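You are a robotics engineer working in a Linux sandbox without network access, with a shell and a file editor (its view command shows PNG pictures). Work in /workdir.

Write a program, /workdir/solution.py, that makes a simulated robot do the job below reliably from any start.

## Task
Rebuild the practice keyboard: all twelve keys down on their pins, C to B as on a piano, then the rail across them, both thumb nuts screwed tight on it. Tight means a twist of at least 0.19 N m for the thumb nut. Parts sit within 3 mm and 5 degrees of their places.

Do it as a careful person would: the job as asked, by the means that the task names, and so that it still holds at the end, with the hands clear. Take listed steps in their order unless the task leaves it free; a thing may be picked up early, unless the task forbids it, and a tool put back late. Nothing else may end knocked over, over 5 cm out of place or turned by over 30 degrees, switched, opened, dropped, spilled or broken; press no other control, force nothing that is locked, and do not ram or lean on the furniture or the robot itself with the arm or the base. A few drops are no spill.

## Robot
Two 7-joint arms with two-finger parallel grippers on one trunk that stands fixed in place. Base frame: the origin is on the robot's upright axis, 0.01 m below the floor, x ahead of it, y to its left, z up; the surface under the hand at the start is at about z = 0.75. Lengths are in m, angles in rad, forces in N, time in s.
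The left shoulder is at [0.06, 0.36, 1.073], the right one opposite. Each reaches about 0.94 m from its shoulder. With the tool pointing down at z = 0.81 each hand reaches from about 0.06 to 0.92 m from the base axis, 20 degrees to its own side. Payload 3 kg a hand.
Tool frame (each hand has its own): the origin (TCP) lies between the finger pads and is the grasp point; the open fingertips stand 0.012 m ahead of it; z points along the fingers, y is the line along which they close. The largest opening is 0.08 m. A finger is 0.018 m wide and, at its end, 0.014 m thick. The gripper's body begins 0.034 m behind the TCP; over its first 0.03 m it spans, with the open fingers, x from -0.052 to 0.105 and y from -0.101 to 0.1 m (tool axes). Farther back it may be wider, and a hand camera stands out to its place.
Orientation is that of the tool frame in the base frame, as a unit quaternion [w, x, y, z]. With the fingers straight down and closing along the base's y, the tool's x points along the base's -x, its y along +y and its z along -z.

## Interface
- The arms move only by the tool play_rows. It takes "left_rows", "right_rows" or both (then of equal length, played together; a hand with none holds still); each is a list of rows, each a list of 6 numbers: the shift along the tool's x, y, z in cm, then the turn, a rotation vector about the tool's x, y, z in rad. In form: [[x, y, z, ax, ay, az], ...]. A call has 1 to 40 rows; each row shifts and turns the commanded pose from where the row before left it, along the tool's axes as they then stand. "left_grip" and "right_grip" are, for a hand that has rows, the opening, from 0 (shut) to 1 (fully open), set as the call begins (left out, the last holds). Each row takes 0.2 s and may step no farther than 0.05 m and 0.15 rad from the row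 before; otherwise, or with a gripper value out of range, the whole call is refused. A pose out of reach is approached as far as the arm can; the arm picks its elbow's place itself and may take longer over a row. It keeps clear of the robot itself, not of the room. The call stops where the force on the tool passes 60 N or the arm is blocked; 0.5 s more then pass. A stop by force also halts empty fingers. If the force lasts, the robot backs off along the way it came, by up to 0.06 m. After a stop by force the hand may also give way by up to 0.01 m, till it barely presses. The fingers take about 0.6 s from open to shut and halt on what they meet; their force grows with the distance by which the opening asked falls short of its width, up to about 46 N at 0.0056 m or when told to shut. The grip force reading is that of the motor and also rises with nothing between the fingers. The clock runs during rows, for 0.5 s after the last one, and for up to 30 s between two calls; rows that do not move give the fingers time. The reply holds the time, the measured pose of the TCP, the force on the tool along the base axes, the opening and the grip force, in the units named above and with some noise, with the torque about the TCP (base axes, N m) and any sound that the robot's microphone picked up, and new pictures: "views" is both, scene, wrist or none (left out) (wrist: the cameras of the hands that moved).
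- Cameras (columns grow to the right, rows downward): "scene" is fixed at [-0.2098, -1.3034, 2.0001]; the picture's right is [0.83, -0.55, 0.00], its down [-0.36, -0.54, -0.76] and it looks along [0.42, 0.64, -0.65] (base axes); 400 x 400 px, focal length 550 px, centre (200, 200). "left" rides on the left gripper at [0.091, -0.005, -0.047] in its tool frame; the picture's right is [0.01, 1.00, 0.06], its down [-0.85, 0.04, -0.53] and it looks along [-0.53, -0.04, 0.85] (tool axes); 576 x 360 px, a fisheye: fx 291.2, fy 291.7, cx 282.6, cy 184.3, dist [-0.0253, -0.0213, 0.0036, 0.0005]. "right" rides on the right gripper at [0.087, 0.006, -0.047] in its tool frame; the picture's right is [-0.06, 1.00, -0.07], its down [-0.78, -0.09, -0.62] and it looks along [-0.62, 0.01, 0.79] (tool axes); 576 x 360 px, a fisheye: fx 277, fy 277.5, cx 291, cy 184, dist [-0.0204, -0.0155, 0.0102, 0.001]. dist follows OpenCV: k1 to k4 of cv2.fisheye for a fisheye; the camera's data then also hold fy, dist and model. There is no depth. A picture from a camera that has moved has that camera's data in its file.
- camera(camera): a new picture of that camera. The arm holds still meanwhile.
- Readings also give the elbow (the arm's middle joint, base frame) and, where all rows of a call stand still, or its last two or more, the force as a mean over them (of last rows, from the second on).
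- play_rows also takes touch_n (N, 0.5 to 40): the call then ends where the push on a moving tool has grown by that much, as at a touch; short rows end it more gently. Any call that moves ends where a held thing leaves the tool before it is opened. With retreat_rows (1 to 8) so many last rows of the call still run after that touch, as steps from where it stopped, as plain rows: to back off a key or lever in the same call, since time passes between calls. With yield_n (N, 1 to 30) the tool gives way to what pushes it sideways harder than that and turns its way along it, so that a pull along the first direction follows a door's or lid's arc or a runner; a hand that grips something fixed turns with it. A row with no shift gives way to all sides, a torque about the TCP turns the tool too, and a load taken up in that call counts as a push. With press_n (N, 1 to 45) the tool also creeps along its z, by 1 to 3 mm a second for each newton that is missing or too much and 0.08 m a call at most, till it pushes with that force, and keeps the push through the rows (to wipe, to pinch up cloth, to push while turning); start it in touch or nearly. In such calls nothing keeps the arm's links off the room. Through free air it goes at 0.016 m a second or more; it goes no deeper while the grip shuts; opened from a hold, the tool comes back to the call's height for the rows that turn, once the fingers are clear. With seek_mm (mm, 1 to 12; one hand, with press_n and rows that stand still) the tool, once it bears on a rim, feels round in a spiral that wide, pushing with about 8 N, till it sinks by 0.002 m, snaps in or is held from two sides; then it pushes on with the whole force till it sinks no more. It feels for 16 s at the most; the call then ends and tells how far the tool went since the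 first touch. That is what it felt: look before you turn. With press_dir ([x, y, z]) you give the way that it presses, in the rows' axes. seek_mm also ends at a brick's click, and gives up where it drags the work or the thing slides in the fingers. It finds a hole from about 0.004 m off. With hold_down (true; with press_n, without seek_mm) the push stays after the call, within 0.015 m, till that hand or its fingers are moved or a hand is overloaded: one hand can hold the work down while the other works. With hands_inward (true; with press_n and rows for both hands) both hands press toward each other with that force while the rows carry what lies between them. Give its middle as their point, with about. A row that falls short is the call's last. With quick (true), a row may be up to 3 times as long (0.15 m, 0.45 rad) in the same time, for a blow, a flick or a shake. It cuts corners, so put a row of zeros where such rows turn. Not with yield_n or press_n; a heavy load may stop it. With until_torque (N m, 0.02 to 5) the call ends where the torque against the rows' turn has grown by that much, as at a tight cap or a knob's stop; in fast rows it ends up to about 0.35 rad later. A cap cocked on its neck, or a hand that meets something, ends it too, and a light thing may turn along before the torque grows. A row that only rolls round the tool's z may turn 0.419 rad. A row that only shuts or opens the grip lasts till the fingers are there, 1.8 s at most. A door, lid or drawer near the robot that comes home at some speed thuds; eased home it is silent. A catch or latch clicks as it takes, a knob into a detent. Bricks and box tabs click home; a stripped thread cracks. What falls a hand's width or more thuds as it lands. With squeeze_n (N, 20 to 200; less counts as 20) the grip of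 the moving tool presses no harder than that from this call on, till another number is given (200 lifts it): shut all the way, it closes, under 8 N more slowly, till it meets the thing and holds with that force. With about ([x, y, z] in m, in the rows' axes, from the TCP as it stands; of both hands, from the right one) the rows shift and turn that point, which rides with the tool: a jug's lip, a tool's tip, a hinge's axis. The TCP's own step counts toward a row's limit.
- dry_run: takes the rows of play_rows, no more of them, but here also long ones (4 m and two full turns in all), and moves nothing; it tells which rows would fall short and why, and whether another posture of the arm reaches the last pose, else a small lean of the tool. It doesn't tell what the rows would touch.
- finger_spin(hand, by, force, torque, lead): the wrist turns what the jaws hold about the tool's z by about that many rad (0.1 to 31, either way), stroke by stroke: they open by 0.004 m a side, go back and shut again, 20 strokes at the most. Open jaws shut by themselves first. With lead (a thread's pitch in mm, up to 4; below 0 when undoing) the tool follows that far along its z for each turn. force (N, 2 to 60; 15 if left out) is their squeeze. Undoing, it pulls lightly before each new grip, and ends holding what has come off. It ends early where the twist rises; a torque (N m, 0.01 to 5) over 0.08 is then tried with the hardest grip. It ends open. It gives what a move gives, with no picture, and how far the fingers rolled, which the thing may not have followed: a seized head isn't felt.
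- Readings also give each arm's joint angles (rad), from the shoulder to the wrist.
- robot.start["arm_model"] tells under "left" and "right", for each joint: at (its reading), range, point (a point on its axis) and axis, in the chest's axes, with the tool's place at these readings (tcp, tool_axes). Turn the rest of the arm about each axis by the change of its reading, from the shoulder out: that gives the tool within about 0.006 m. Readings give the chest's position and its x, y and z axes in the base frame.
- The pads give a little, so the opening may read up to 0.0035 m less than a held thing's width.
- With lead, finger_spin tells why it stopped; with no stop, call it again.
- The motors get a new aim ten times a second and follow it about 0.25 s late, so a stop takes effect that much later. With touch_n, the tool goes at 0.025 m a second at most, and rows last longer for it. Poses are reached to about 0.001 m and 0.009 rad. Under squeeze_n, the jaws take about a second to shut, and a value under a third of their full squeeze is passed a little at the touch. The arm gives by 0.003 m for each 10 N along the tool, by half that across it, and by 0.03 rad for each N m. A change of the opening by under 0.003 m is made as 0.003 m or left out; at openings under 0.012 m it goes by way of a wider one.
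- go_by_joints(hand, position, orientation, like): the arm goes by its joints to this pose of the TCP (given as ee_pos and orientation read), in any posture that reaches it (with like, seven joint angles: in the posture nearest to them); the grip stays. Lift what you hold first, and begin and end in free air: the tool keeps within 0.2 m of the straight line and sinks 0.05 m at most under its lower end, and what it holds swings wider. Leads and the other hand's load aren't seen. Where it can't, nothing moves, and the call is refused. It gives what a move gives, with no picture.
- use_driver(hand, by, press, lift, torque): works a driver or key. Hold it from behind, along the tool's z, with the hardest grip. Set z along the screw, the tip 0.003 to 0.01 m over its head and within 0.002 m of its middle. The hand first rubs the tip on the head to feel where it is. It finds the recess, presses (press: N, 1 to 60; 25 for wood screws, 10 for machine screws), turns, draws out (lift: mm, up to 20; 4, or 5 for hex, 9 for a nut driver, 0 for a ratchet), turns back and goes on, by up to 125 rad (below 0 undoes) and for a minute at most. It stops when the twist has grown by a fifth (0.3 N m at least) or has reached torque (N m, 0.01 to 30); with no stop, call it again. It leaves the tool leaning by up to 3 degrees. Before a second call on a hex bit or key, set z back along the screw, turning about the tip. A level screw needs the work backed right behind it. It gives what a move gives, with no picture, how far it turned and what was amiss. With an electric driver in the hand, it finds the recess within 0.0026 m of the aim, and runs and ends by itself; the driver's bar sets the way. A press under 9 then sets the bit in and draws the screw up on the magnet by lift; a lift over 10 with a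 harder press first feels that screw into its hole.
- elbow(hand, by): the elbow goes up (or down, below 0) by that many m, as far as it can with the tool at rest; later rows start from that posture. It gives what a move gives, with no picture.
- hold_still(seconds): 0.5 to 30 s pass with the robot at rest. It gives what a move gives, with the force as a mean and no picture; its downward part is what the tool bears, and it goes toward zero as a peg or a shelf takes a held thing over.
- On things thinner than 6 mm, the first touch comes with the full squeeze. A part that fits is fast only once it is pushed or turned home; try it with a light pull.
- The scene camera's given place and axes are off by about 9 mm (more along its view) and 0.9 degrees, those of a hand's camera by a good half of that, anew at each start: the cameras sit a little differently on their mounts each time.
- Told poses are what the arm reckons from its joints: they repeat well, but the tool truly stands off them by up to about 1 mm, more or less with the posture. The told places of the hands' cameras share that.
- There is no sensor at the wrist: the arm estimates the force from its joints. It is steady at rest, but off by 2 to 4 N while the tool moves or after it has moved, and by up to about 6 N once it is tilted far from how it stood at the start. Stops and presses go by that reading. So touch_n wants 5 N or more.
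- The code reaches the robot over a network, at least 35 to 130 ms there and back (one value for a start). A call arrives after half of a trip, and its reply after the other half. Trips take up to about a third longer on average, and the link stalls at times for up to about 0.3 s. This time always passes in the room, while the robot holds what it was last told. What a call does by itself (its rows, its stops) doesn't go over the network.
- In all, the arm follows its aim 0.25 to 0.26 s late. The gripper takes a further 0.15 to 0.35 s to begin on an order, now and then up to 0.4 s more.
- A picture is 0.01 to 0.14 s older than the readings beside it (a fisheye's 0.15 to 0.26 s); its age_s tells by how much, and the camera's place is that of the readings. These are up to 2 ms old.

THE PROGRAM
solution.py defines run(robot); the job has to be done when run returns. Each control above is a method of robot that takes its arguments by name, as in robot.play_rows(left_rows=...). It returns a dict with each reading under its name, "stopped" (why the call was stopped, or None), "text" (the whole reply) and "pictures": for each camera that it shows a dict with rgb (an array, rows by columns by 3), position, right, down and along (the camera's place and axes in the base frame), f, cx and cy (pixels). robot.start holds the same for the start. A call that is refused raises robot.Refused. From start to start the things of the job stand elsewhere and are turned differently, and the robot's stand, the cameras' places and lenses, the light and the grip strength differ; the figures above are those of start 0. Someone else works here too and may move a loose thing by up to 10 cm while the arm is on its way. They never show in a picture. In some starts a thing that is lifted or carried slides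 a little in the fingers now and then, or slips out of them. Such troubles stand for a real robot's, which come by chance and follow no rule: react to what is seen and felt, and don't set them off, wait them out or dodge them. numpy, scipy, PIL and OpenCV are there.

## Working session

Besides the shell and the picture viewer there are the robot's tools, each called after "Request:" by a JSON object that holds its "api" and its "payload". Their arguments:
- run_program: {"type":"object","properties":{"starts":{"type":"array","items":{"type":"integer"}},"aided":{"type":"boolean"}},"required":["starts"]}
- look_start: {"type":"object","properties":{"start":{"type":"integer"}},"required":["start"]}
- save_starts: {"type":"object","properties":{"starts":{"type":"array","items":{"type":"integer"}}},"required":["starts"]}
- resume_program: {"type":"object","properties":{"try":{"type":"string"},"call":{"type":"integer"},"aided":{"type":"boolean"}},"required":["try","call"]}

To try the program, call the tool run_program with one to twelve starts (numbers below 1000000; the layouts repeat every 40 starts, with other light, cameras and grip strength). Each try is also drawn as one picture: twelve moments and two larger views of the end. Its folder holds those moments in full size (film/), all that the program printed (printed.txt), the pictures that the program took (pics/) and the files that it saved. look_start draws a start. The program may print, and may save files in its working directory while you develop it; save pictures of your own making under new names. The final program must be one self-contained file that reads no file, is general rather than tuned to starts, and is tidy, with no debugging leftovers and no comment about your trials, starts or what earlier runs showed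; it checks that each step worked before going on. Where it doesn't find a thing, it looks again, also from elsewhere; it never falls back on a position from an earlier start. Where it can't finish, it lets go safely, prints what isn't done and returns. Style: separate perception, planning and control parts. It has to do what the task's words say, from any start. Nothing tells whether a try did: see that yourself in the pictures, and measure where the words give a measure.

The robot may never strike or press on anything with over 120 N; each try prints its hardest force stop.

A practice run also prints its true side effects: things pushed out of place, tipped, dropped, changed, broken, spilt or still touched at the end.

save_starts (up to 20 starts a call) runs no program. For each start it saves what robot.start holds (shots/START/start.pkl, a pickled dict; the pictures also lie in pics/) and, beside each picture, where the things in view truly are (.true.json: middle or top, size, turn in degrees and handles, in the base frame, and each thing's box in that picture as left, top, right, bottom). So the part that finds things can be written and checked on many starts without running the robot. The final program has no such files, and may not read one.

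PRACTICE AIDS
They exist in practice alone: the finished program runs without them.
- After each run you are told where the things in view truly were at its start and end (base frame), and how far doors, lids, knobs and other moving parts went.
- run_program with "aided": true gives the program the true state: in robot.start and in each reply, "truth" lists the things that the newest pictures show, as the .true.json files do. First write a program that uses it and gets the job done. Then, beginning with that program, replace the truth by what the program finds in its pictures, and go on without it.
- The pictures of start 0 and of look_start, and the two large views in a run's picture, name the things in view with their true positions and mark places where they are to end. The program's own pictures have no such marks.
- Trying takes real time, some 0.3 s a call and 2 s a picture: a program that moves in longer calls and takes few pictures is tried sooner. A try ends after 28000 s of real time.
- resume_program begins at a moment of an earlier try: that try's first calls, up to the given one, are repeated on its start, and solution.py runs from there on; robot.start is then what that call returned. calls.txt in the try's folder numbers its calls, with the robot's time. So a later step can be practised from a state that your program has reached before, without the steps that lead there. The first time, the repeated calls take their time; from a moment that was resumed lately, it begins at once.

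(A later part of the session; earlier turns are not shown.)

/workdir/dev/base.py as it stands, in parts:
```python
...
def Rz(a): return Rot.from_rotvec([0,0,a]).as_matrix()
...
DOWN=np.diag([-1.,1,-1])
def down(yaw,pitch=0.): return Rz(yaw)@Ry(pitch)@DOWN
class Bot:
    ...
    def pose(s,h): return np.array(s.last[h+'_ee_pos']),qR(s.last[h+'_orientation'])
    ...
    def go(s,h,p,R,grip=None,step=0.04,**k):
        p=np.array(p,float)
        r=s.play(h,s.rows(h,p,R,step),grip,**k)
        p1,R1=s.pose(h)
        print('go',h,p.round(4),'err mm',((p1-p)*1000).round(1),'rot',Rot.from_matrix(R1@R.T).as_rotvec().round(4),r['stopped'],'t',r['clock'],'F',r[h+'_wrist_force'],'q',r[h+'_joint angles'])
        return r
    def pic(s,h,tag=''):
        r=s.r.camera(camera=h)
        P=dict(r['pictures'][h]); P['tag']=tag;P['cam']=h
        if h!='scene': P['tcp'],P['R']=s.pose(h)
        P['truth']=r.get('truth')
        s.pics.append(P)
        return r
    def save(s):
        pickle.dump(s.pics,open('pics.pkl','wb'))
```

View /workdir/v/m.png

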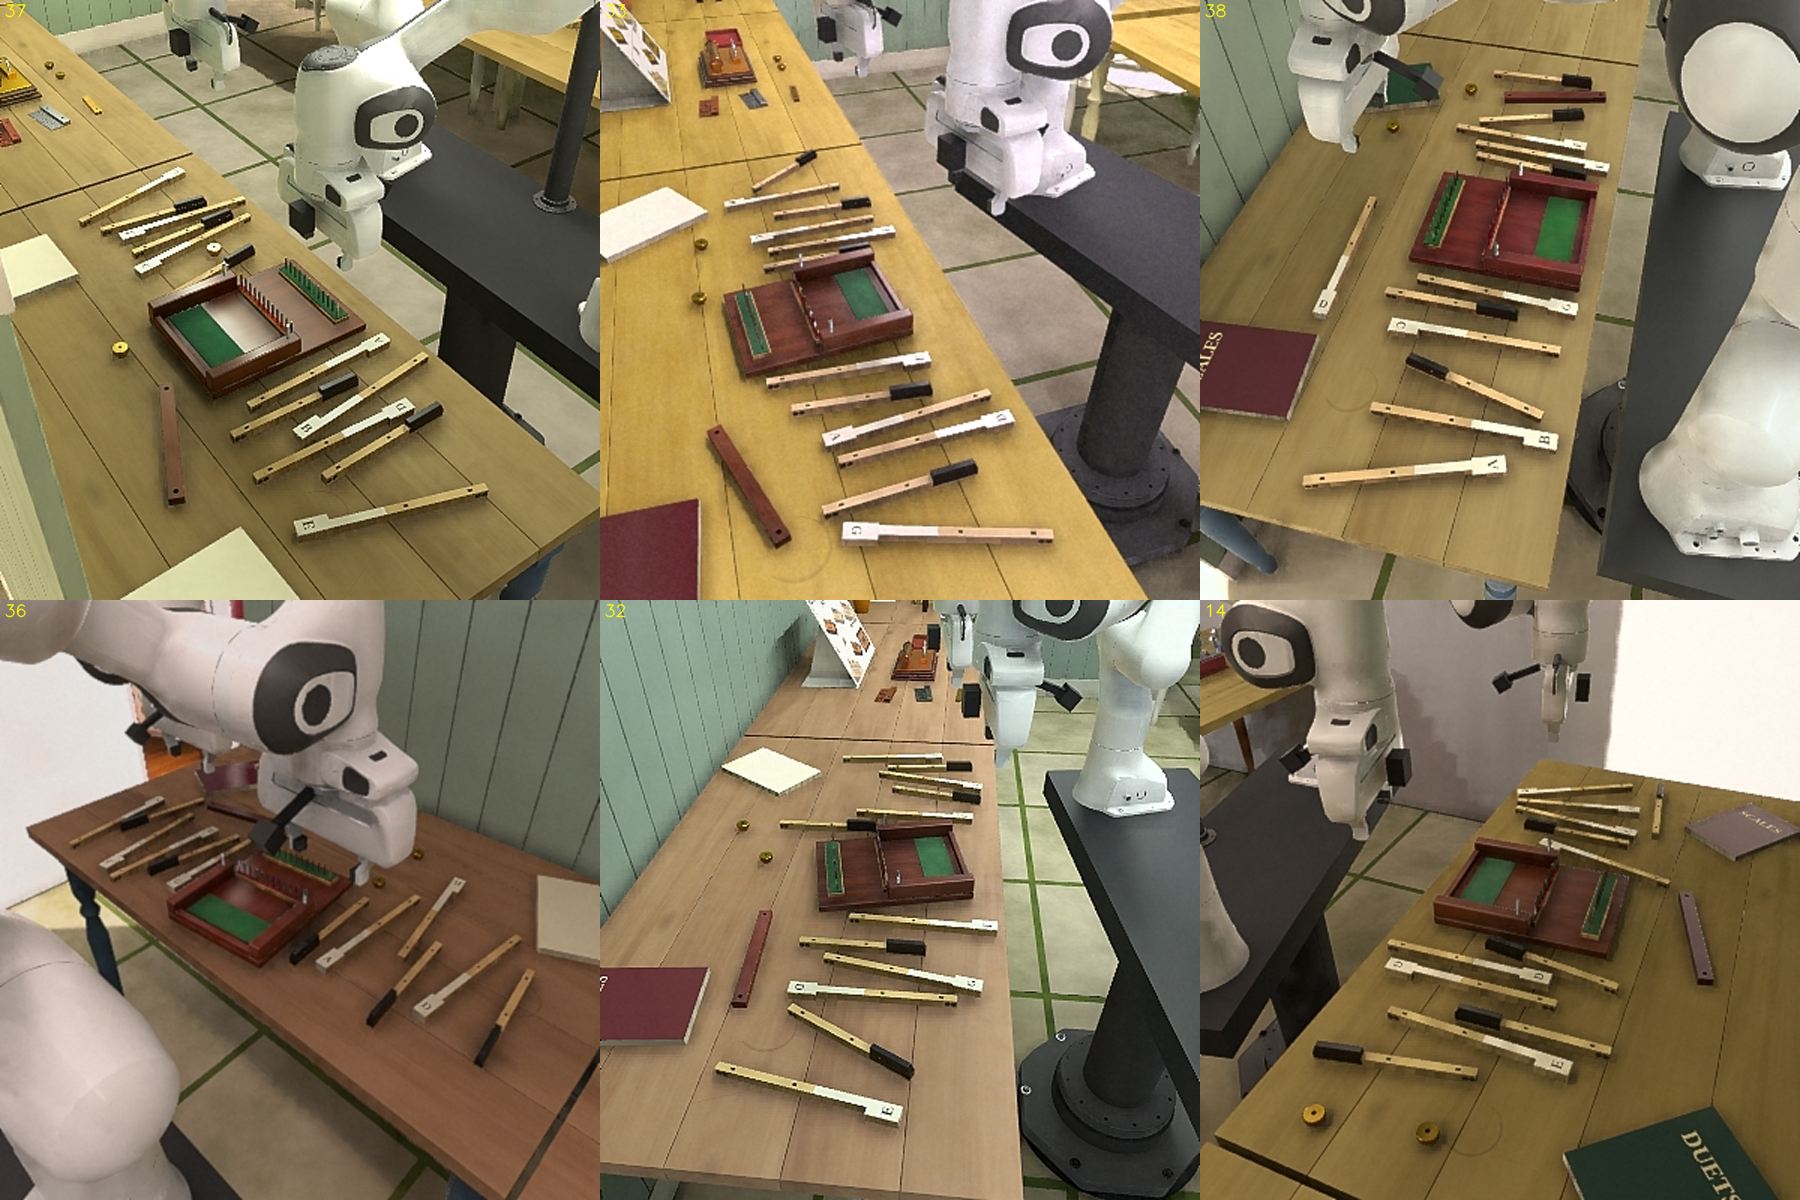

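```bash
cd /workdir; cat >> dev/base.py <<'E'
SH={'left':np.array([.06,.36]),'right':np.array([.06,-.36])}
def wrap(a): return (a+np.pi)%(2*np.pi)-np.pi
def split(R):
    z=R[:,2]; ax=np.cross([0,0,-1.],z); n=np.linalg.norm(ax)
    t=ax/n*np.arctan2(n,-z[2]) if n>1e-9 else np.zeros(3)
    Y=Rot.from_rotvec(-t).as_matrix()@R@DOWN
    return np.arctan2(Y[1,0],Y[0,0]),t
def unwrap(h,p,yaw):
    d=p[:2]-SH[h]; mid=np.arctan2(d[1],d[0])+(0.785 if h=='right' else -0.785)
    return mid+wrap(yaw-mid)
def rows(s,h,p,R,step=0.04,turn=0.14):
    p0,R0=s.pose(h)
    y0,t0=split(R0);y1,t1=split(R); y0=unwrap(h,p0,y0);y1=unwrap(h,p,y1)
    n=int(max(1,np.ceil(np.linalg.norm(p-p0)/step),np.ceil((abs(y1-y0)+np.linalg.norm(t1-t0))/turn)))
    out=[];Rc=R0
    for i in range(1,n+1):
        a=i/n
        Rn=Rot.from_rotvec(t0+(t1-t0)*a).as_matrix()@Rz(y0+(y1-y0)*a)@DOWN
        out.append([float(x) for x in np.r_[Rc.T@(p-p0)/n*100,Rot.from_matrix(Rc.T@Rn).as_rotvec()]]); Rc=Rn
    return out
Bot.rows=rows
_play=Bot.play
def play(s,h,rows,grip=None,**k):
    for i in range(0,len(rows),40):
        r=_play(s,h,rows[i:i+40],grip,**k)
        if r['stopped']: break
    return r
Bot.play=play
E
cat dev/base.py > solution.py; cat >> solution.py <<'E'
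import time
def run(robot):
    t0=time.time()
    b=Bot(robot)
    T=robot.start['truth']
    f=T[0]
    c=np.array([*f['centre'][:2],f['foot_top_z'][0]]); yaw=np.radians(f['yaw']+90)
    F=Rz(yaw)
    park={'left':[0.40,0.55,1.05],'right':[0.40,-0.55,1.05]}
    b.go('left',park['left'],down(0,0.3))
    for h,sg in (('right',-1),('left',1)):
        for x,y,pi in [(.54,.09,.55),(.54,.32,.55),(.54,.55,.55),(.73,.52,.25),(.74,.3,.25),(.71,.09,.25)]:
            b.go(h,[x,sg*y,1.0],down(0,pi)); b.pic(h,'survey')
        for ya,pi,z in [(0,.55,.16),(0,0,.125),(-1.2*sg,.1,.125),(-2.2*sg,.35,.135),(-3.14*sg,0,.125),(0.9*sg,0.,.125)]:
            R=down(ya,pi)
            p=c+Rz(ya)@[0.03,0,z]
            b.go(h,p,R); b.pic(h,'frame')
        b.go(h,c+[0,0,.17],down(0,0))
        mine=[t for t in T[1:] if np.linalg.norm(t['centre'][:2]-SH[h])<min(0.76,np.linalg.norm(t['centre'][:2]-SH[h]*[1,-1]))]
        mine=[t for t in mine if 'white' in t['name']][:2]+[t for t in mine if 'black' in t['name']][:1]+[t for t in mine if 'nut' in t['name'] or 'rail' in t['name']]
        for t in mine:
            ya=np.radians(t['yaw']+(0 if 'rail' in t['name'] else 90)); ya=wrap(2*ya)/2
            if 'nut' in t['name']: ya=0
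            b.go(h,[*t['centre'][:2],c[2]+0.125],down(ya,0.2)); b.pic(h,t['name'])
        b.go(h,b.pose(h)[0]+[0,0,.05],b.pose(h)[1])
        b.go(h,park[h],down(0,0.3))
    b.save()
    print('real',time.time()-t0,len(b.pics))
E
```

```text
(no output)
```

Request:
{"api": "run_program", "payload": {"starts": [0,4,7,14,36,37], "aided": true}}

```text
start 0: the program ran to its end; ended at 99 s after 71 calls; force stops 0; side effects: none; picture: runs/005_start0/film.png
truly, at the start (base frame, m): practice keyboard frame middle [0.493, -0.098, 0.788], turned -109.0 degrees; white c key middle [0.522, -0.446, 0.758], turned 66.0 degrees; black key middle [0.496, -0.256, 0.763], turned -110.0 degrees; white d key middle [0.676, 0.318, 0.758], turned 77.0 degrees; black key middle [0.589, 0.09, 0.763], turned -97.0 degrees; white e key middle [0.536, 0.145, 0.758], turned -93.0 degrees; white f key middle [0.556, 0.031, 0.758], turned -113.0 degrees; black key middle [0.611, 0.257, 0.763], turned -96.0 degrees; white g key middle [0.545, 0.217, 0.758], turned 85.0 degrees; black key middle [0.678, -0.204, 0.763], turned -29.0 degrees; white a key middle [0.493, -0.382, 0.758], turned -111.0 degrees; black key middle [0.377, -0.541, 0.763], turned -123.0 degrees; white b key middle [0.469, -0.313, 0.758], turned 79.0 degrees; key rail middle [0.77, 0.138, 0.757], turned -89.0 degrees; thumb nut middle [0.746, -0.024, 0.758], turned 19.0 degrees; thumb nut middle [0.585, -0.61, 0.758], turned -136.0 degrees
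truly, at the end (base frame, m): practice keyboard frame middle [0.493, -0.098, 0.788], turned -109.0 degrees; white c key middle [0.522, -0.446, 0.758], turned 66.0 degrees; black key middle [0.496, -0.256, 0.763], turned -110.0 degrees; white d key middle [0.676, 0.318, 0.758], turned 77.0 degrees; black key middle [0.589, 0.09, 0.763], turned -97.0 degrees; white e key middle [0.536, 0.145, 0.758], turned -93.0 degrees; white f key middle [0.556, 0.031, 0.758], turned -113.0 degrees; black key middle [0.611, 0.257, 0.763], turned -96.0 degrees; white g key middle [0.545, 0.217, 0.758], turned 85.0 degrees; black key middle [0.678, -0.204, 0.763], turned -29.0 degrees; white a key middle [0.493, -0.382, 0.758], turned -111.0 degrees; black key middle [0.377, -0.541, 0.763], turned -123.0 degrees; white b key middle [0.469, -0.313, 0.758], turned 79.0 degrees; key rail middle [0.77, 0.138, 0.757], turned -89.0 degrees; thumb nut middle [0.746, -0.024, 0.758], turned 19.0 degrees; thumb nut middle [0.585, -0.61, 0.758], turned -136.0 degrees
err mm [-0.2  1.9  1.2] rot [-0.0017 -0.0055  0.0022] None t 60.7 F [-1.1, 0.6, 1.2] q [0.138, 0.653, -0.084, 1.26, 0.068, 1.473, 0.051]
go left [0.71 0.09 1.  ] err mm [-0.2  0.1 -0.8] rot [ 0.0025 -0.0055  0.0037] None t 62.6 F [0.6, -0.7, -0.6] q [0.367, 0.735, 0.005, 1.131, 0.082, 1.506, 0.358]
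go left [ 0.523 -0.098  0.91 ] err mm [-1.5  0.4  1.6] rot [ 0.0008  0.0011 -0.0044] None t 64.8 F [-0.6, 0.8, 0.8] q [0.569, 0.766, 0.157, 1.333, 0.237, 1.484, 0.628]
go left [ 0.523 -0.098  0.875] err mm [-0.5 -0.2 -0.5] rot [-0.006  0.004  0.   ] None t 67.1 F [-0.2, 1.7, -0.1] q [0.745, 0.553, 0.037, 1.817, -0.016, 0.773, 0.789]
go left [ 0.5039 -0.126   0.875 ] err mm [-0.1  0.4  0.8] rot [ 0.0005  0.0015 -0.0004] None t 70.7 F [0.4, 1.0, 1.2] q [0.628, 0.625, 0.243, 1.688, -0.216, 0.948, -0.232]
go left [ 0.4753 -0.1223  0.885 ] err mm [0.5 0.1 0. ] rot [ 0.0029 -0.005  -0.0011] None t 73.4 F [1.3, 0.8, 1.8] q [0.679, 0.576, 0.295, 1.759, -0.593, 1.026, -0.899]
go left [ 0.463 -0.098  0.875] err mm [ 0.1  0.  -0.5] rot [-0.004  -0.     -0.0036] None t 76.3 F [0.5, 0.2, -0.9] q [0.304, 0.527, 0.569, 1.981, -0.408, 0.745, -2.028]
go left [ 0.5116 -0.0745  0.875 ] err mm [-0.4 -0.4 -0.5] rot [0.0046 0.0089 0.0067] None t 82.9 F [0.1, 0.2, 0.2] q [0.897, 0.497, -0.138, 1.915, 0.101, 0.745, 1.607]
go left [ 0.493 -0.098  0.92 ] err mm [-1.3  0.3 -0.3] rot [ 0.    -0.004 -0.006] None t 85.0 F [-0.2, 0.9, 0.2] q [0.791, 0.419, 0.026, 1.904, -0.017, 0.817, 0.82]
go left [0.676 0.318 0.875] err mm [-0.5  0.4  0.2] rot [-0.0022  0.004  -0.0006] None t 88.1 F [-0.3, 1.5, 0.0] q [0.206, 0.557, -0.148, 1.775, 0.059, 1.016, -0.192]
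go left [0.536 0.145 0.875] err mm [-0.2  0.1 -1.2] rot [-0.0008 -0.0076  0.0062] None t 90.0 F [1.6, 1.4, -0.7] q [0.456, 0.309, -0.049, 2.182, 0.11, 0.834, 0.281]
go left [0.589 0.09  0.875] err mm [ 0.3 -0.4  0. ] rot [ 0.0058  0.0044 -0.0031] None t 91.2 F [-0.2, -0.1, -0.3] q [0.511, 0.492, -0.059, 1.88, 0.108, 0.969, 0.262]
go left [0.77  0.138 0.875] err mm [ 0.4 -0.8  0.6] rot [-0.0031  0.0001 -0.0046] None t 94.5 F [0.7, 1.9, -1.0] q [0.302, 0.89, 0.065, 1.206, -0.257, 1.127, -1.096]
go left [0.7704 0.1372 0.9256] err mm [-0.5  1.1 -0.5] rot [-0.0001 -0.0001  0.0014] None t 95.7 F [0.2, 0.8, 0.9] q [0.3, 0.826, 0.07, 1.194, -0.25, 1.206, -1.108]
go left [0.4  0.55 1.05] err mm [-1.9 -1.3 -0.7] rot [-0.0047 -0.0009  0.0088] None t 99.3 F [0.0, 0.0, 0.0] q [-0.159, -0.311, -0.276, 2.41, -0.201, 1.314, -0.325]
real 64.96753597259521 32

start 4: the program ran to its end; ended at 97 s after 69 calls; force stops 0; side effects: none; picture: runs/005_start4/film.png
truly, at the start (base frame, m): practice keyboard frame middle [0.668, 0.037, 0.784], turned -83.0 degrees; white c key middle [0.672, -0.319, 0.753], turned 93.0 degrees; black key middle [0.681, -0.106, 0.758], turned -83.0 degrees; white d key middle [0.571, 0.393, 0.753], turned 81.0 degrees; black key middle [0.628, 0.227, 0.758], turned -93.0 degrees; white e key middle [0.654, -0.173, 0.753], turned -78.0 degrees; white f key middle [0.644, 0.184, 0.753], turned -91.0 degrees; black key middle [0.632, 0.5, 0.758], turned 92.0 degrees; white g key middle [0.572, 0.435, 0.753], turned -99.0 degrees; black key middle [0.691, -0.272, 0.758], turned -88.0 degrees; white a key middle [0.702, -0.212, 0.753], turned -79.0 degrees; black key middle [0.652, -0.427, 0.758], turned -106.0 degrees; white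 b key middle [0.584, 0.284, 0.753], turned -78.0 degrees; key rail middle [0.771, 0.366, 0.752], turned -82.0 degrees; thumb nut middle [0.869, -0.169, 0.753], turned 75.0 degrees; thumb nut middle [0.889, -0.047, 0.753], turned -33.0 degrees
truly, at the end (base frame, m): practice keyboard frame middle [0.668, 0.037, 0.784], turned -83.0 degrees; white c key middle [0.672, -0.319, 0.753], turned 93.0 degrees; black key middle [0.681, -0.106, 0.758], turned -83.0 degrees; white d key middle [0.571, 0.393, 0.753], turned 81.0 degrees; black key middle [0.628, 0.227, 0.758], turned -93.0 degrees; white e key middle [0.654, -0.173, 0.753], turned -78.0 degrees; white f key middle [0.644, 0.184, 0.753], turned -91.0 degrees; black key middle [0.632, 0.5, 0.758], turned 92.0 degrees; white g key middle [0.572, 0.435, 0.753], turned -99.0 degrees; black key middle [0.691, -0.272, 0.758], turned -88.0 degrees; white a key middle [0.702, -0.212, 0.753], turned -79.0 degrees; black key middle [0.652, -0.427, 0.758], turned -106.0 degrees; white b key middle [0.584, 0.284, 0.753], turned -78.0 degrees; key rail middle [0.771, 0.366, 0.752], turned -82.0 degrees; thumb nut middle [0.869, -0.169, 0.753], turned 75.0 degrees; thumb nut middle [0.889, -0.047, 0.753], turned -33.0 degrees
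eft [0.74 0.3  1.  ] err mm [ 0.7 -1.1  1.4] rot [-0.0017 -0.0033  0.0022] None t 58.6 F [0.3, 0.1, -0.7] q [0.073, 0.658, 0.012, 1.251, 0.016, 1.478, 0.084]
go left [0.71 0.09 1.  ] err mm [-0.1  0.  -0.4] rot [-0.0017 -0.0033  0.0022] None t 60.8 F [0.4, -0.7, 0.5] q [0.309, 0.737, 0.093, 1.127, 0.031, 1.506, 0.382]
go left [0.698 0.037 0.904] err mm [ 2.5 16.8 28.2] rot [-0.003  -0.0858 -0.0033] None t 62.6 F [0.4, -0.3, -0.5] q [0.36, 1.253, 0.122, 0.38, 0.075, 1.936, 0.433]
go left [0.698 0.037 0.869] err mm [ 0.6 -0.1 -0.7] rot [ 0.004  0.004 -0.002] None t 65.3 F [1.0, 0.3, -1.1] q [0.468, 0.75, 0.002, 1.487, -0.003, 0.909, 0.469]
go left [0.6789 0.009  0.869 ] err mm [-0.5 -0.1 -0.4] rot [ 0.0011 -0.0015  0.005 ] None t 68.1 F [0.0, -0.6, -0.1] q [0.384, 0.787, 0.194, 1.419, -0.232, 1.035, -0.543]
go left [0.6503 0.0127 0.879 ] err mm [-0.9 -0.6  0.5] rot [ 0.0005 -0.0032 -0.0065] None t 70.8 F [0.3, 0.4, -0.3] q [0.41, 0.656, 0.227, 1.649, -0.628, 0.93, -1.211]
go left [0.638 0.037 0.869] err mm [-0.   0.2  0.3] rot [ 0.     -0.002   0.0064] None t 73.6 F [0.3, 0.5, -0.7] q [0.024, 0.675, 0.55, 1.751, -0.452, 0.843, -2.353]
go left [0.6866 0.0605 0.869 ] err mm [ 1.1 -0.3 -0.3] rot [-0.0009  0.0018  0.0023] None t 80.2 F [1.6, 0.2, 0.8] q [0.597, 0.695, -0.182, 1.599, 0.155, 0.864, 1.258]
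go left [0.668 0.037 0.914] err mm [0.  0.3 0.3] rot [ 0.    -0.004 -0.006] None t 82.4 F [0.5, 0.5, -0.1] q [0.503, 0.592, -0.017, 1.634, 0.009, 0.913, 0.476]
go left [0.571 0.393 0.869] err mm [-1.7  0.2 -0.3] rot [-0.0007  0.005   0.0063] None t 85.0 F [0.1, -0.3, 0.3] q [0.089, 0.304, -0.143, 2.211, 0.003, 0.831, -0.208]
go left [0.644 0.184 0.869] err mm [-1.1 -1.   0. ] rot [ 0.0038  0.0043 -0.005 ] None t 87.0 F [0.4, 0.3, -0.4] q [0.333, 0.541, -0.056, 1.813, 0.093, 0.99, 0.202]
go left [0.628 0.227 0.869] err mm [ 0.2 -0.3 -0.1] rot [-0.0029 -0.0056  0.0044] None t 88.2 F [0.4, -0.6, -1.2] q [0.288, 0.473, -0.07, 1.93, 0.086, 0.934, 0.115]
go left [0.771 0.366 0.869] err mm [ 0.3 -0.5 -0.4] rot [-0.0071  0.0031 -0.0055] None t 91.4 F [-0.2, 0.3, 0.7] q [0.005, 0.757, 0.033, 1.47, -0.26, 0.969, -1.255]
go left [0.7713 0.3655 0.9186] err mm [0.5 0.5 0.3] rot [ 0.0028 -0.0001  0.0028] None t 92.6 F [0.7, 0.5, 0.1] q [0.003, 0.684, 0.038, 1.457, -0.251, 1.051, -1.269]
go left [0.4  0.55 1.05] err mm [-0.1 -0.3 -0.5] rot [ 0.0076 -0.0009 -0.0032] None t 96.6 F [0.5, -0.2, 0.4] q [-0.237, -0.302, -0.197, 2.409, -0.192, 1.306, -0.346]
real 62.39844512939453 31

start 7: the program ran to its end; ended at 96 s after 73 calls; force stops 0; side effects: none; picture: runs/005_start7/film.png
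truly, at the start (base frame, m): practice keyboard frame middle [0.552, -0.146, 0.777], turned -93.0 degrees; white c key middle [0.532, 0.144, 0.748], turned -106.0 degrees; black key middle [0.54, -0.309, 0.753], turned -108.0 degrees; white d key middle [0.468, -0.381, 0.748], turned 82.0 degrees; black key middle [0.522, 0.047, 0.753], turned -107.0 degrees; white e key middle [0.438, -0.44, 0.748], turned -94.0 degrees; white f key middle [0.548, -0.009, 0.748], turned -100.0 degrees; black key middle [0.573, 0.199, 0.753], turned -93.0 degrees; white g key middle [0.635, 0.234, 0.748], turned -94.0 degrees; black key middle [0.465, -0.484, 0.753], turned -98.0 degrees; white a key middle [0.428, -0.512, 0.748], turned 78.0 degrees; black key middle [0.403, -0.658, 0.753], turned 125.0 degrees; white b key middle [0.514, 0.102, 0.748], turned -97.0 degrees; key rail middle [0.738, 0.079, 0.747], turned -110.0 degrees; thumb nut middle [0.675, -0.328, 0.748], turned 68.0 degrees; thumb nut middle [0.713, -0.222, 0.748], turned 132.0 degrees
truly, at the end (base frame, m): practice keyboard frame middle [0.552, -0.146, 0.777], turned -93.0 degrees; white c key middle [0.532, 0.144, 0.748], turned -106.0 degrees; black key middle [0.54, -0.309, 0.753], turned -108.0 degrees; white d key middle [0.468, -0.381, 0.748], turned 82.0 degrees; black key middle [0.522, 0.047, 0.753], turned -107.0 degrees; white e key middle [0.438, -0.44, 0.748], turned -94.0 degrees; white f key middle [0.548, -0.009, 0.748], turned -100.0 degrees; black key middle [0.573, 0.199, 0.753], turned -93.0 degrees; white g key middle [0.635, 0.234, 0.748], turned -94.0 degrees; black key middle [0.465, -0.484, 0.753], turned -98.0 degrees; white a key middle [0.428, -0.512, 0.748], turned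 78.0 degrees; black key middle [0.403, -0.658, 0.753], turned 125.0 degrees; white b key middle [0.514, 0.102, 0.748], turned -97.0 degrees; key rail middle [0.738, 0.079, 0.747], turned -110.0 degrees; thumb nut middle [0.675, -0.328, 0.748], turned 68.0 degrees; thumb nut middle [0.713, -0.222, 0.748], turned 132.0 degrees
 ] err mm [0.3 0.4 1. ] rot [-0.0037  0.0007  0.0025] None t 58.3 F [0.6, 0.1, 0.7] q [0.257, 0.677, -0.258, 1.241, 0.173, 1.496, 0.0]
go left [0.71 0.09 1.  ] err mm [-0.4  1.7 -1.7] rot [ 0.0002 -0.0055  0.002 ] None t 60.8 F [0.9, -1.2, -0.2] q [0.494, 0.74, -0.201, 1.136, 0.213, 1.513, 0.293]
go left [ 0.582 -0.146  0.9  ] err mm [ 8.5 20.9  9.4] rot [-0.0008 -0.0242  0.0044] None t 64.1 F [-0.5, -0.8, 0.2] q [0.634, 1.248, 0.031, 0.464, 0.291, 1.847, 0.675]
go left [ 0.582 -0.146  0.865] err mm [-0.5  0.2  0. ] rot [ 0.002  0.006 -0.002] None t 65.9 F [0.0, -2.1, -0.3] q [0.862, 0.794, -0.12, 1.422, 0.108, 0.935, 0.71]
go left [ 0.5629 -0.174   0.865 ] err mm [ 0.1  0.1 -0.2] rot [-0.0014 -0.0043 -0.0067] None t 68.5 F [-0.6, 0.2, -0.7] q [0.763, 0.874, 0.089, 1.257, -0.12, 1.103, -0.325]
go left [ 0.5343 -0.1703  0.875 ] err mm [ 0.4 -0.1  0.2] rot [-0.0043  0.0024  0.0047] None t 71.1 F [2.4, 0.4, -0.2] q [0.84, 0.792, 0.103, 1.389, -0.456, 1.11, -1.045]
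go left [ 0.522 -0.146  0.865] err mm [-0.1 -0.2 -0.5] rot [ 0.004  -0.008   0.0024] None t 73.8 F [0.8, -1.8, 0.1] q [0.478, 0.71, 0.417, 1.646, -0.368, 0.86, -2.089]
go left [ 0.5706 -0.1225  0.865 ] err mm [ 0.6  0.7 -0.5] rot [0.0001 0.0045 0.0023] None t 80.2 F [1.7, -1.1, 0.4] q [1.026, 0.745, -0.332, 1.555, 0.291, 0.894, 1.494]
go left [ 0.552 -0.146  0.91 ] err mm [-0.7 -0.2  0.2] rot [-0.004  0.    -0.008] None t 82.2 F [0.4, -0.1, -1.5] q [0.934, 0.658, -0.164, 1.543, 0.126, 0.949, 0.721]
go left [0.532 0.144 0.865] err mm [-1.7 -0.1  0.3] rot [ 0.0029 -0.0003  0.0068] None t 84.7 F [2.1, -0.6, -0.7] q [0.648, 0.332, -0.223, 2.183, 0.134, 0.838, 0.054]
go left [0.635 0.234 0.865] err mm [0.4 0.  0.5] rot [-0.0031  0.0026 -0.0023] None t 86.1 F [-1.7, -0.3, -0.7] q [0.469, 0.515, -0.281, 1.895, 0.204, 0.96, 0.0]
go left [0.522 0.047 0.865] err mm [-0.2 -0.3 -0.6] rot [ 0.0041 -0.0041  0.0016] None t 87.9 F [0.9, 0.0, -1.4] q [0.745, 0.422, -0.168, 2.035, 0.155, 0.887, 0.182]
go left [0.738 0.079 0.865] err mm [-0.5 -0.1 -1.2] rot [-0.0004  0.0054  0.0029] None t 91.1 F [-0.7, -0.7, -0.5] q [0.586, 0.852, -0.321, 1.361, 0.527, 1.021, 1.3]
go left [0.7375 0.0789 0.9138] err mm [0.5 0.3 0.6] rot [-0.0005 -0.0031 -0.0025] None t 92.0 F [0.2, -0.1, -0.6] q [0.616, 0.785, -0.372, 1.354, 0.524, 1.1, 1.312]
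go left [0.4  0.55 1.05] err mm [-0.2 -0.2 -0.2] rot [-0.0026  0.001  -0.0037] None t 95.6 F [-1.0, -2.3, 0.0] q [0.318, -0.391, -0.712, 2.393, -0.349, 1.363, -0.199]
real 63.299251079559326 33

start 14: the program ran to its end; ended at 95 s after 71 calls; force stops 0; side effects: none; picture: runs/005_start14/film.png
truly, at the start (base frame, m): practice keyboard frame middle [0.586, -0.134, 0.79], turned -100.0 degrees; white c key middle [0.642, 0.162, 0.758], turned 72.0 degrees; black key middle [0.625, -0.306, 0.764], turned -110.0 degrees; white d key middle [0.494, -0.317, 0.758], turned 79.0 degrees; black key middle [0.646, 0.107, 0.764], turned -103.0 degrees; white e key middle [0.535, -0.475, 0.758], turned 76.0 degrees; white f key middle [0.703, 0.002, 0.758], turned -116.0 degrees; black key middle [0.825, 0.239, 0.764], turned 174.0 degrees; white g key middle [0.507, -0.368, 0.758], turned -101.0 degrees; black key middle [0.611, -0.448, 0.764], turned -101.0 degrees; white a key middle [0.645, 0.229, 0.758], turned 88.0 degrees; black key middle [0.435, -0.527, 0.764], turned -92.0 degrees; white b key middle [0.636, 0.313, 0.758], turned -74.0 degrees; key rail middle [0.862, -0.192, 0.757], turned 93.0 degrees; thumb nut middle [0.505, -0.624, 0.758], turned -17.0 degrees; thumb nut middle [0.36, -0.62, 0.758], turned 112.0 degrees
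truly, at the end (base frame, m): practice keyboard frame middle [0.586, -0.134, 0.79], turned -100.0 degrees; white c key middle [0.642, 0.162, 0.758], turned 72.0 degrees; black key middle [0.625, -0.306, 0.764], turned -110.0 degrees; white d key middle [0.494, -0.317, 0.758], turned 79.0 degrees; black key middle [0.646, 0.107, 0.764], turned -103.0 degrees; white e key middle [0.535, -0.475, 0.758], turned 76.0 degrees; white f key middle [0.703, 0.002, 0.758], turned -116.0 degrees; black key middle [0.825, 0.239, 0.764], turned 174.0 degrees; white g key middle [0.507, -0.368, 0.758], turned -101.0 degrees; black key middle [0.611, -0.448, 0.764], turned -101.0 degrees; white a key middle [0.645, 0.229, 0.758], turned 88.0 degrees; black key middle [0.435, -0.527, 0.764], turned -92.0 degrees; white b key middle [0.636, 0.313, 0.758], turned -74.0 degrees; key rail middle [0.862, -0.192, 0.757], turned 93.0 degrees; thumb nut middle [0.505, -0.624, 0.758], turned -17.0 degrees; thumb nut middle [0.36, -0.62, 0.758], turned 112.0 degrees
 ] err mm [0.7 0.7 0.2] rot [-0.0042  0.0007 -0.0015] None t 58.9 F [1.0, 0.2, -0.1] q [-0.082, 0.698, -0.208, 1.203, 0.072, 1.499, -0.272]
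go left [0.74 0.3  1.  ] err mm [-0.4 -1.  -0.3] rot [0.0025 0.0007 0.0037] None t 60.8 F [0.4, -0.1, 0.3] q [0.162, 0.66, -0.113, 1.253, 0.084, 1.48, 0.049]
go left [0.71 0.09 1.  ] err mm [-0.1  0.2  0. ] rot [ 0.0045 -0.0013  0.0035] None t 62.6 F [-0.1, -0.3, -0.1] q [0.382, 0.738, -0.021, 1.121, 0.099, 1.517, 0.349]
go left [ 0.616 -0.134  0.91 ] err mm [26.9 69.3 29.6] rot [-0.008  -0.094  -0.0061] None t 65.0 F [-0.3, 0.3, -1.1] q [0.532, 1.197, 0.075, 0.469, 0.182, 1.857, 0.583]
go left [ 0.616 -0.134  0.875] err mm [-0.1  0.3  0. ] rot [0.002 0.006 0.002] None t 66.8 F [-0.2, 0.3, 0.1] q [0.716, 0.838, 0.014, 1.312, -0.01, 0.997, 0.733]
go left [ 0.5969 -0.162   0.875 ] err mm [-0.6  0.2 -1.2] rot [ 0.001  -0.0086  0.0019] None t 70.3 F [0.2, -0.6, -0.1] q [0.656, 0.934, 0.199, 1.143, -0.227, 1.173, -0.316]
go left [ 0.5683 -0.1583  0.885 ] err mm [-0.   0.3 -0.2] rot [ 0.0039  0.0025 -0.0026] None t 72.9 F [-1.3, -0.4, -1.3] q [0.705, 0.836, 0.239, 1.307, -0.564, 1.173, -1.065]
go left [ 0.556 -0.134  0.875] err mm [ 0.3 -0.6  0. ] rot [-0.002  -0.002  -0.0076] None t 75.5 F [0.5, -0.2, -0.2] q [0.342, 0.777, 0.546, 1.56, -0.468, 0.937, -2.103]
go left [ 0.6046 -0.1105  0.875 ] err mm [-0.1  0.7 -0.4] rot [-0.0017  0.0036  0.013 ] None t 82.0 F [0.8, -0.4, 0.3] q [0.867, 0.761, -0.199, 1.468, 0.176, 0.932, 1.529]
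go left [ 0.586 -0.134  0.92 ] err mm [-0.1 -0.1  0.9] rot [ 0.002 -0.002 -0.006] None t 84.0 F [-0.3, -0.8, 0.2] q [0.78, 0.691, -0.033, 1.445, 0.023, 1.005, 0.737]
go left [0.642 0.162 0.875] err mm [-0.8  1.  -1. ] rot [-0.0034 -0.0028  0.0036] None t 86.2 F [-0.8, -0.8, -2.0] q [0.398, 0.545, -0.08, 1.794, 0.056, 1.002, -0.021]
go left [0.703 0.002 0.875] err mm [-0.4 -0.5  0.4] rot [ 0.0061  0.0043 -0.0009] None t 88.0 F [-0.6, -0.5, -0.3] q [0.511, 0.981, -0.009, 1.019, 0.014, 1.347, 0.047]
go left [0.646 0.107 0.875] err mm [ 0.5 -1.2 -2.1] rot [-0.0025  0.0018 -0.0004] None t 90.0 F [0.2, -0.2, 1.8] q [0.44, 0.616, -0.045, 1.672, 0.073, 1.052, 0.127]
go left [0.6465 0.1058 0.9229] err mm [-0.5  0.2  1. ] rot [0. 0. 0.] None t 91.8 F [1.2, 0.6, -0.1] q [0.438, 0.539, -0.045, 1.656, 0.066, 1.145, 0.134]
go left [0.4  0.55 1.05] err mm [-1.   1.  -1.9] rot [-0.0017 -0.0069  0.0023] None t 95.1 F [-0.6, -0.7, -0.5] q [0.028, -0.328, -0.454, 2.409, -0.257, 1.318, -0.283]
real 61.96127891540527 32

start 36: the program ran to its end; ended at 96 s after 71 calls; force stops 0; side effects: none; picture: runs/005_start36/film.png
truly, at the start (base frame, m): practice keyboard frame middle [0.547, -0.059, 0.786], turned -82.0 degrees; white c key middle [0.51, 0.401, 0.755], turned 97.0 degrees; black key middle [0.572, -0.208, 0.761], turned -86.0 degrees; white d key middle [0.649, -0.444, 0.755], turned -96.0 degrees; black key middle [0.549, 0.159, 0.761], turned -97.0 degrees; white e key middle [0.51, 0.205, 0.755], turned 91.0 degrees; white f key middle [0.515, 0.272, 0.755], turned -81.0 degrees; black key middle [0.602, 0.353, 0.761], turned -97.0 degrees; white g key middle [0.574, 0.105, 0.755], turned -87.0 degrees; black key middle [0.561, -0.378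, 0.761], turned -84.0 degrees; white a key middle [0.621, -0.261, 0.755], turned -91.0 degrees; black key middle [0.611, -0.525, 0.761], turned -82.0 degrees; white b key middle [0.728, -0.32, 0.755], turned 101.0 degrees; key rail middle [0.737, 0.208, 0.754], turned -75.0 degrees; thumb nut middle [0.742, -0.181, 0.755], turned -161.0 degrees; thumb nut middle [0.881, -0.178, 0.755], turned 35.0 degrees
truly, at the end (base frame, m): practice keyboard frame middle [0.547, -0.059, 0.786], turned -82.0 degrees; white c key middle [0.51, 0.401, 0.755], turned 97.0 degrees; black key middle [0.572, -0.208, 0.761], turned -86.0 degrees; white d key middle [0.649, -0.444, 0.755], turned -96.0 degrees; black key middle [0.549, 0.159, 0.761], turned -97.0 degrees; white e key middle [0.51, 0.205, 0.755], turned 91.0 degrees; white f key middle [0.515, 0.272, 0.755], turned -81.0 degrees; black key middle [0.602, 0.353, 0.761], turned -97.0 degrees; white g key middle [0.574, 0.105, 0.755], turned -87.0 degrees; black key middle [0.561, -0.378, 0.761], turned -84.0 degrees; white a key middle [0.621, -0.261, 0.755], turned -91.0 degrees; black key middle [0.611, -0.525, 0.761], turned -82.0 degrees; white b key middle [0.728, -0.32, 0.755], turned 101.0 degrees; key rail middle [0.737, 0.208, 0.754], turned -75.0 degrees; thumb nut middle [0.742, -0.181, 0.755], turned -161.0 degrees; thumb nut middle [0.881, -0.178, 0.755], turned 35.0 degrees
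 0.3  1.  ] err mm [ 0.4 -0.4 -1.8] rot [ 0.004   0.0007 -0.0005] None t 58.1 F [1.3, 1.7, -0.2] q [0.194, 0.668, -0.161, 1.248, 0.11, 1.485, 0.031]
go left [0.71 0.09 1.  ] err mm [1.1 0.8 0.7] rot [-0.004  -0.0033  0.0005] None t 60.7 F [0.3, 0.5, 0.4] q [0.407, 0.738, -0.065, 1.122, 0.131, 1.513, 0.332]
go left [ 0.577 -0.059  0.907] err mm [-0.   0.3 -1.1] rot [0.0005 0.0011 0.0019] None t 62.5 F [1.7, 1.8, 0.9] q [0.55, 0.86, 0.061, 1.169, 0.255, 1.58, 0.546]
go left [ 0.577 -0.059  0.872] err mm [-0.5 -1.1 -0.5] rot [0.002 0.002 0.002] None t 64.7 F [0.4, 0.8, 1.0] q [0.759, 0.599, -0.086, 1.747, 0.068, 0.799, 0.644]
go left [ 0.5579 -0.087   0.872 ] err mm [ 0.1 -0.4  0.9] rot [ 0.0002 -0.0054 -0.0068] None t 67.3 F [0.1, 1.4, -0.4] q [0.635, 0.648, 0.126, 1.641, -0.154, 0.948, -0.372]
go left [ 0.5293 -0.0833  0.882 ] err mm [ 0.7  0.4 -0.2] rot [0.0022 0.0035 0.0037] None t 70.0 F [-0.3, -0.1, -0.1] q [0.675, 0.579, 0.178, 1.751, -0.538, 0.972, -1.028]
go left [ 0.517 -0.059  0.872] err mm [-0.1  0.   0.1] rot [ 0.     -0.004  -0.0036] None t 72.6 F [0.7, -0.7, 0.7] q [0.305, 0.529, 0.459, 1.944, -0.34, 0.742, -2.178]
go left [ 0.5656 -0.0355  0.872 ] err mm [-0.5  0.2 -0.3] rot [-0.0026  0.0054  0.0067] None t 79.0 F [-0.1, -0.2, 0.4] q [0.911, 0.55, -0.267, 1.855, 0.209, 0.764, 1.436]
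go left [ 0.547 -0.059  0.917] err mm [0.4 0.6 0.2] rot [-0.002 -0.002 -0.004] None t 81.0 F [-0.1, 0.6, -0.5] q [0.806, 0.461, -0.105, 1.847, 0.065, 0.836, 0.665]
go left [0.51  0.401 0.872] err mm [-0.9 -1.4  1.5] rot [0.0021 0.0029 0.0003] None t 84.8 F [0.7, 1.2, 0.7] q [0.283, 0.164, -0.367, 2.419, 0.089, 0.775, -0.031]
go left [0.51  0.205 0.872] err mm [ 0.6  1.7 -0.7] rot [ 0.0042 -0.0016  0.0042] None t 87.1 F [0.7, 0.1, 0.6] q [0.555, 0.218, -0.241, 2.34, 0.162, 0.785, 0.211]
go left [0.549 0.159 0.872] err mm [-0.4 -0.4  0.9] rot [-0.0028 -0.0031 -0.0043] None t 88.3 F [1.3, 0.9, 0.8] q [0.567, 0.337, -0.192, 2.149, 0.152, 0.859, 0.143]
go left [0.737 0.208 0.872] err mm [ 0.1 -0.5  0.1] rot [-0.0014  0.0002  0.0048] None t 91.9 F [0.4, 0.9, 1.7] q [0.326, 0.731, -0.086, 1.497, -0.134, 1.019, -0.969]
go left [0.7371 0.2075 0.9221] err mm [ 0.   0.  -0.9] rot [-0.      0.0003 -0.0028] None t 93.0 F [0.8, 0.0, -0.6] q [0.325, 0.661, -0.082, 1.484, -0.136, 1.103, -0.981]
go left [0.4  0.55 1.05] err mm [-0.4  0.6  0.4] rot [-0.0003 -0.0009 -0.002 ] None t 96.1 F [1.3, 0.5, 0.3] q [0.005, -0.323, -0.428, 2.4, -0.251, 1.328, -0.291]
real 63.10257124900818 32

start 37: the program ran to its end; ended at 90 s after 69 calls; force stops 0; side effects: none; picture: runs/005_start37/film.png
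truly, at the start (base frame, m): practice keyboard frame middle [0.573, -0.012, 0.779], turned 90.0 degrees; white c key middle [0.545, -0.283, 0.747], turned 99.0 degrees; black key middle [0.576, -0.179, 0.753], turned -78.0 degrees; white d key middle [0.617, 0.281, 0.747], turned -93.0 degrees; black key middle [0.628, 0.193, 0.753], turned -92.0 degrees; white e key middle [0.624, 0.424, 0.747], turned 72.0 degrees; white f key middle [0.522, -0.373, 0.747], turned 86.0 degrees; black key middle [0.559, 0.325, 0.753], turned -88.0 degrees; white g key middle [0.572, -0.515, 0.747], turned -76.0 degrees; black key middle [0.549, -0.327, 0.753], turned -87.0 degrees; white a key middle [0.551, 0.149, 0.747], turned -89.0 degrees; black key middle [0.57, -0.417, 0.753], turned -96.0 degrees; white b key middle [0.523, 0.227, 0.747], turned 97.0 degrees; key rail middle [0.819, 0.14, 0.746], turned -113.0 degrees; thumb nut middle [0.799, -0.083, 0.747], turned 152.0 degrees; thumb nut middle [0.526, -0.247, 0.747], turned -37.0 degrees
truly, at the end (base frame, m): practice keyboard frame middle [0.573, -0.012, 0.779], turned 90.0 degrees; white c key middle [0.545, -0.283, 0.747], turned 99.0 degrees; black key middle [0.576, -0.179, 0.753], turned -78.0 degrees; white d key middle [0.617, 0.281, 0.747], turned -93.0 degrees; black key middle [0.628, 0.193, 0.753], turned -92.0 degrees; white e key middle [0.624, 0.424, 0.747], turned 72.0 degrees; white f key middle [0.522, -0.373, 0.747], turned 86.0 degrees; black key middle [0.559, 0.325, 0.753], turned -88.0 degrees; white g key middle [0.572, -0.515, 0.747], turned -76.0 degrees; black key middle [0.549, -0.327, 0.753], turned -87.0 degrees; white a key middle [0.551, 0.149, 0.747], turned -89.0 degrees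; black key middle [0.57, -0.417, 0.753], turned -96.0 degrees; white b key middle [0.523, 0.227, 0.747], turned 97.0 degrees; key rail middle [0.819, 0.14, 0.746], turned -113.0 degrees; thumb nut middle [0.799, -0.083, 0.747], turned 152.0 degrees; thumb nut middle [0.526, -0.247, 0.747], turned -37.0 degrees
eft [0.73 0.52 1.  ] err mm [-0.3 -0.2  0.7] rot [ 0.006  -0.0055 -0.0007] None t 54.6 F [1.3, 1.8, -1.4] q [-0.126, 0.677, -0.134, 1.227, 0.023, 1.478, -0.246]
go left [0.74 0.3  1.  ] err mm [-0.7  0.4  0.4] rot [0.0045 0.0007 0.0035] None t 56.5 F [1.2, 1.9, -0.4] q [0.141, 0.66, -0.086, 1.251, 0.066, 1.484, 0.056]
go left [0.71 0.09 1.  ] err mm [0.3 0.2 1. ] rot [-0.0025  0.0007 -0.0037] None t 59.1 F [-0.6, 0.0, -0.9] q [0.363, 0.745, 0.005, 1.108, 0.086, 1.525, 0.349]
go left [ 0.603 -0.012  0.899] err mm [-0.3 -0.8 -0.1] rot [-0.0025 -0.0033 -0.0014] None t 60.9 F [1.5, 1.0, -1.7] q [0.456, 0.853, 0.098, 1.197, 0.197, 1.571, 0.489]
go left [ 0.603 -0.012  0.864] err mm [-0.2 -0.7  0.5] rot [0.    0.004 0.006] None t 63.1 F [0.3, 1.2, -0.8] q [0.604, 0.59, -0.003, 1.78, 0.007, 0.775, 0.6]
go left [ 0.5839 -0.04    0.864 ] err mm [ 0.1  0.3 -0.9] rot [ 0.0025 -0.0021 -0.0078] None t 65.8 F [-1.6, 1.0, -2.3] q [0.49, 0.641, 0.199, 1.693, -0.22, 0.915, -0.41]
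go left [ 0.5553 -0.0363  0.874 ] err mm [0.9 0.4 0.7] rot [-0.0045  0.0008 -0.0029] None t 68.5 F [-2.6, 0.7, 0.3] q [0.525, 0.553, 0.243, 1.829, -0.613, 0.908, -1.051]
go left [ 0.543 -0.012  0.864] err mm [-0.9 -0.6  0.7] rot [0.006  0.002  0.0044] None t 71.2 F [-1.0, 0.5, -1.7] q [0.15, 0.539, 0.529, 1.977, -0.401, 0.733, -2.215]
go left [0.5916 0.0115 0.864 ] err mm [ 0.4 -0.4 -0.5] rot [-0.0062  0.0037  0.0023] None t 77.7 F [-1.4, 0.9, -0.8] q [0.752, 0.541, -0.185, 1.881, 0.152, 0.73, 1.382]
go left [ 0.573 -0.012  0.909] err mm [-0.5  1.1  0.2] rot [ 0.006 -0.006 -0.002] None t 79.8 F [-2.7, 3.6, -0.8] q [0.684, 0.445, -0.059, 1.892, 0.026, 0.805, 0.611]
go left [0.617 0.281 0.864] err mm [ 0.3 -0.4 -0.9] rot [0.0008 0.0023 0.    ] None t 82.1 F [0.4, 1.9, -0.6] q [0.276, 0.44, -0.145, 2.007, 0.101, 0.902, 0.016]
go left [0.624 0.424 0.864] err mm [ 0.1 -0.2 -1.2] rot [-0.0043 -0.0024 -0.0065] None t 83.5 F [-0.3, 1.1, -0.8] q [0.089, 0.445, -0.192, 2.009, 0.009, 0.874, -0.419]
go left [0.628 0.193 0.864] err mm [ 1.  -0.4  0. ] rot [0.003  0.0003 0.0045] None t 85.4 F [0.3, -0.2, -0.5] q [0.38, 0.51, -0.113, 1.885, 0.124, 0.949, 0.162]
go left [0.629  0.1926 0.914 ] err mm [0.  1.2 0.7] rot [-0.0039  0.002   0.0004] None t 86.8 F [2.3, 1.4, -2.4] q [0.379, 0.426, -0.117, 1.873, 0.113, 1.047, 0.169]
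go left [0.4  0.55 1.05] err mm [-0.1 -0.6  0.5] rot [ 0.0006 -0.0009  0.004 ] None t 89.8 F [1.9, -1.0, -1.0] q [0.042, -0.328, -0.461, 2.4, -0.258, 1.33, -0.274]
real 60.652174949645996 31
```

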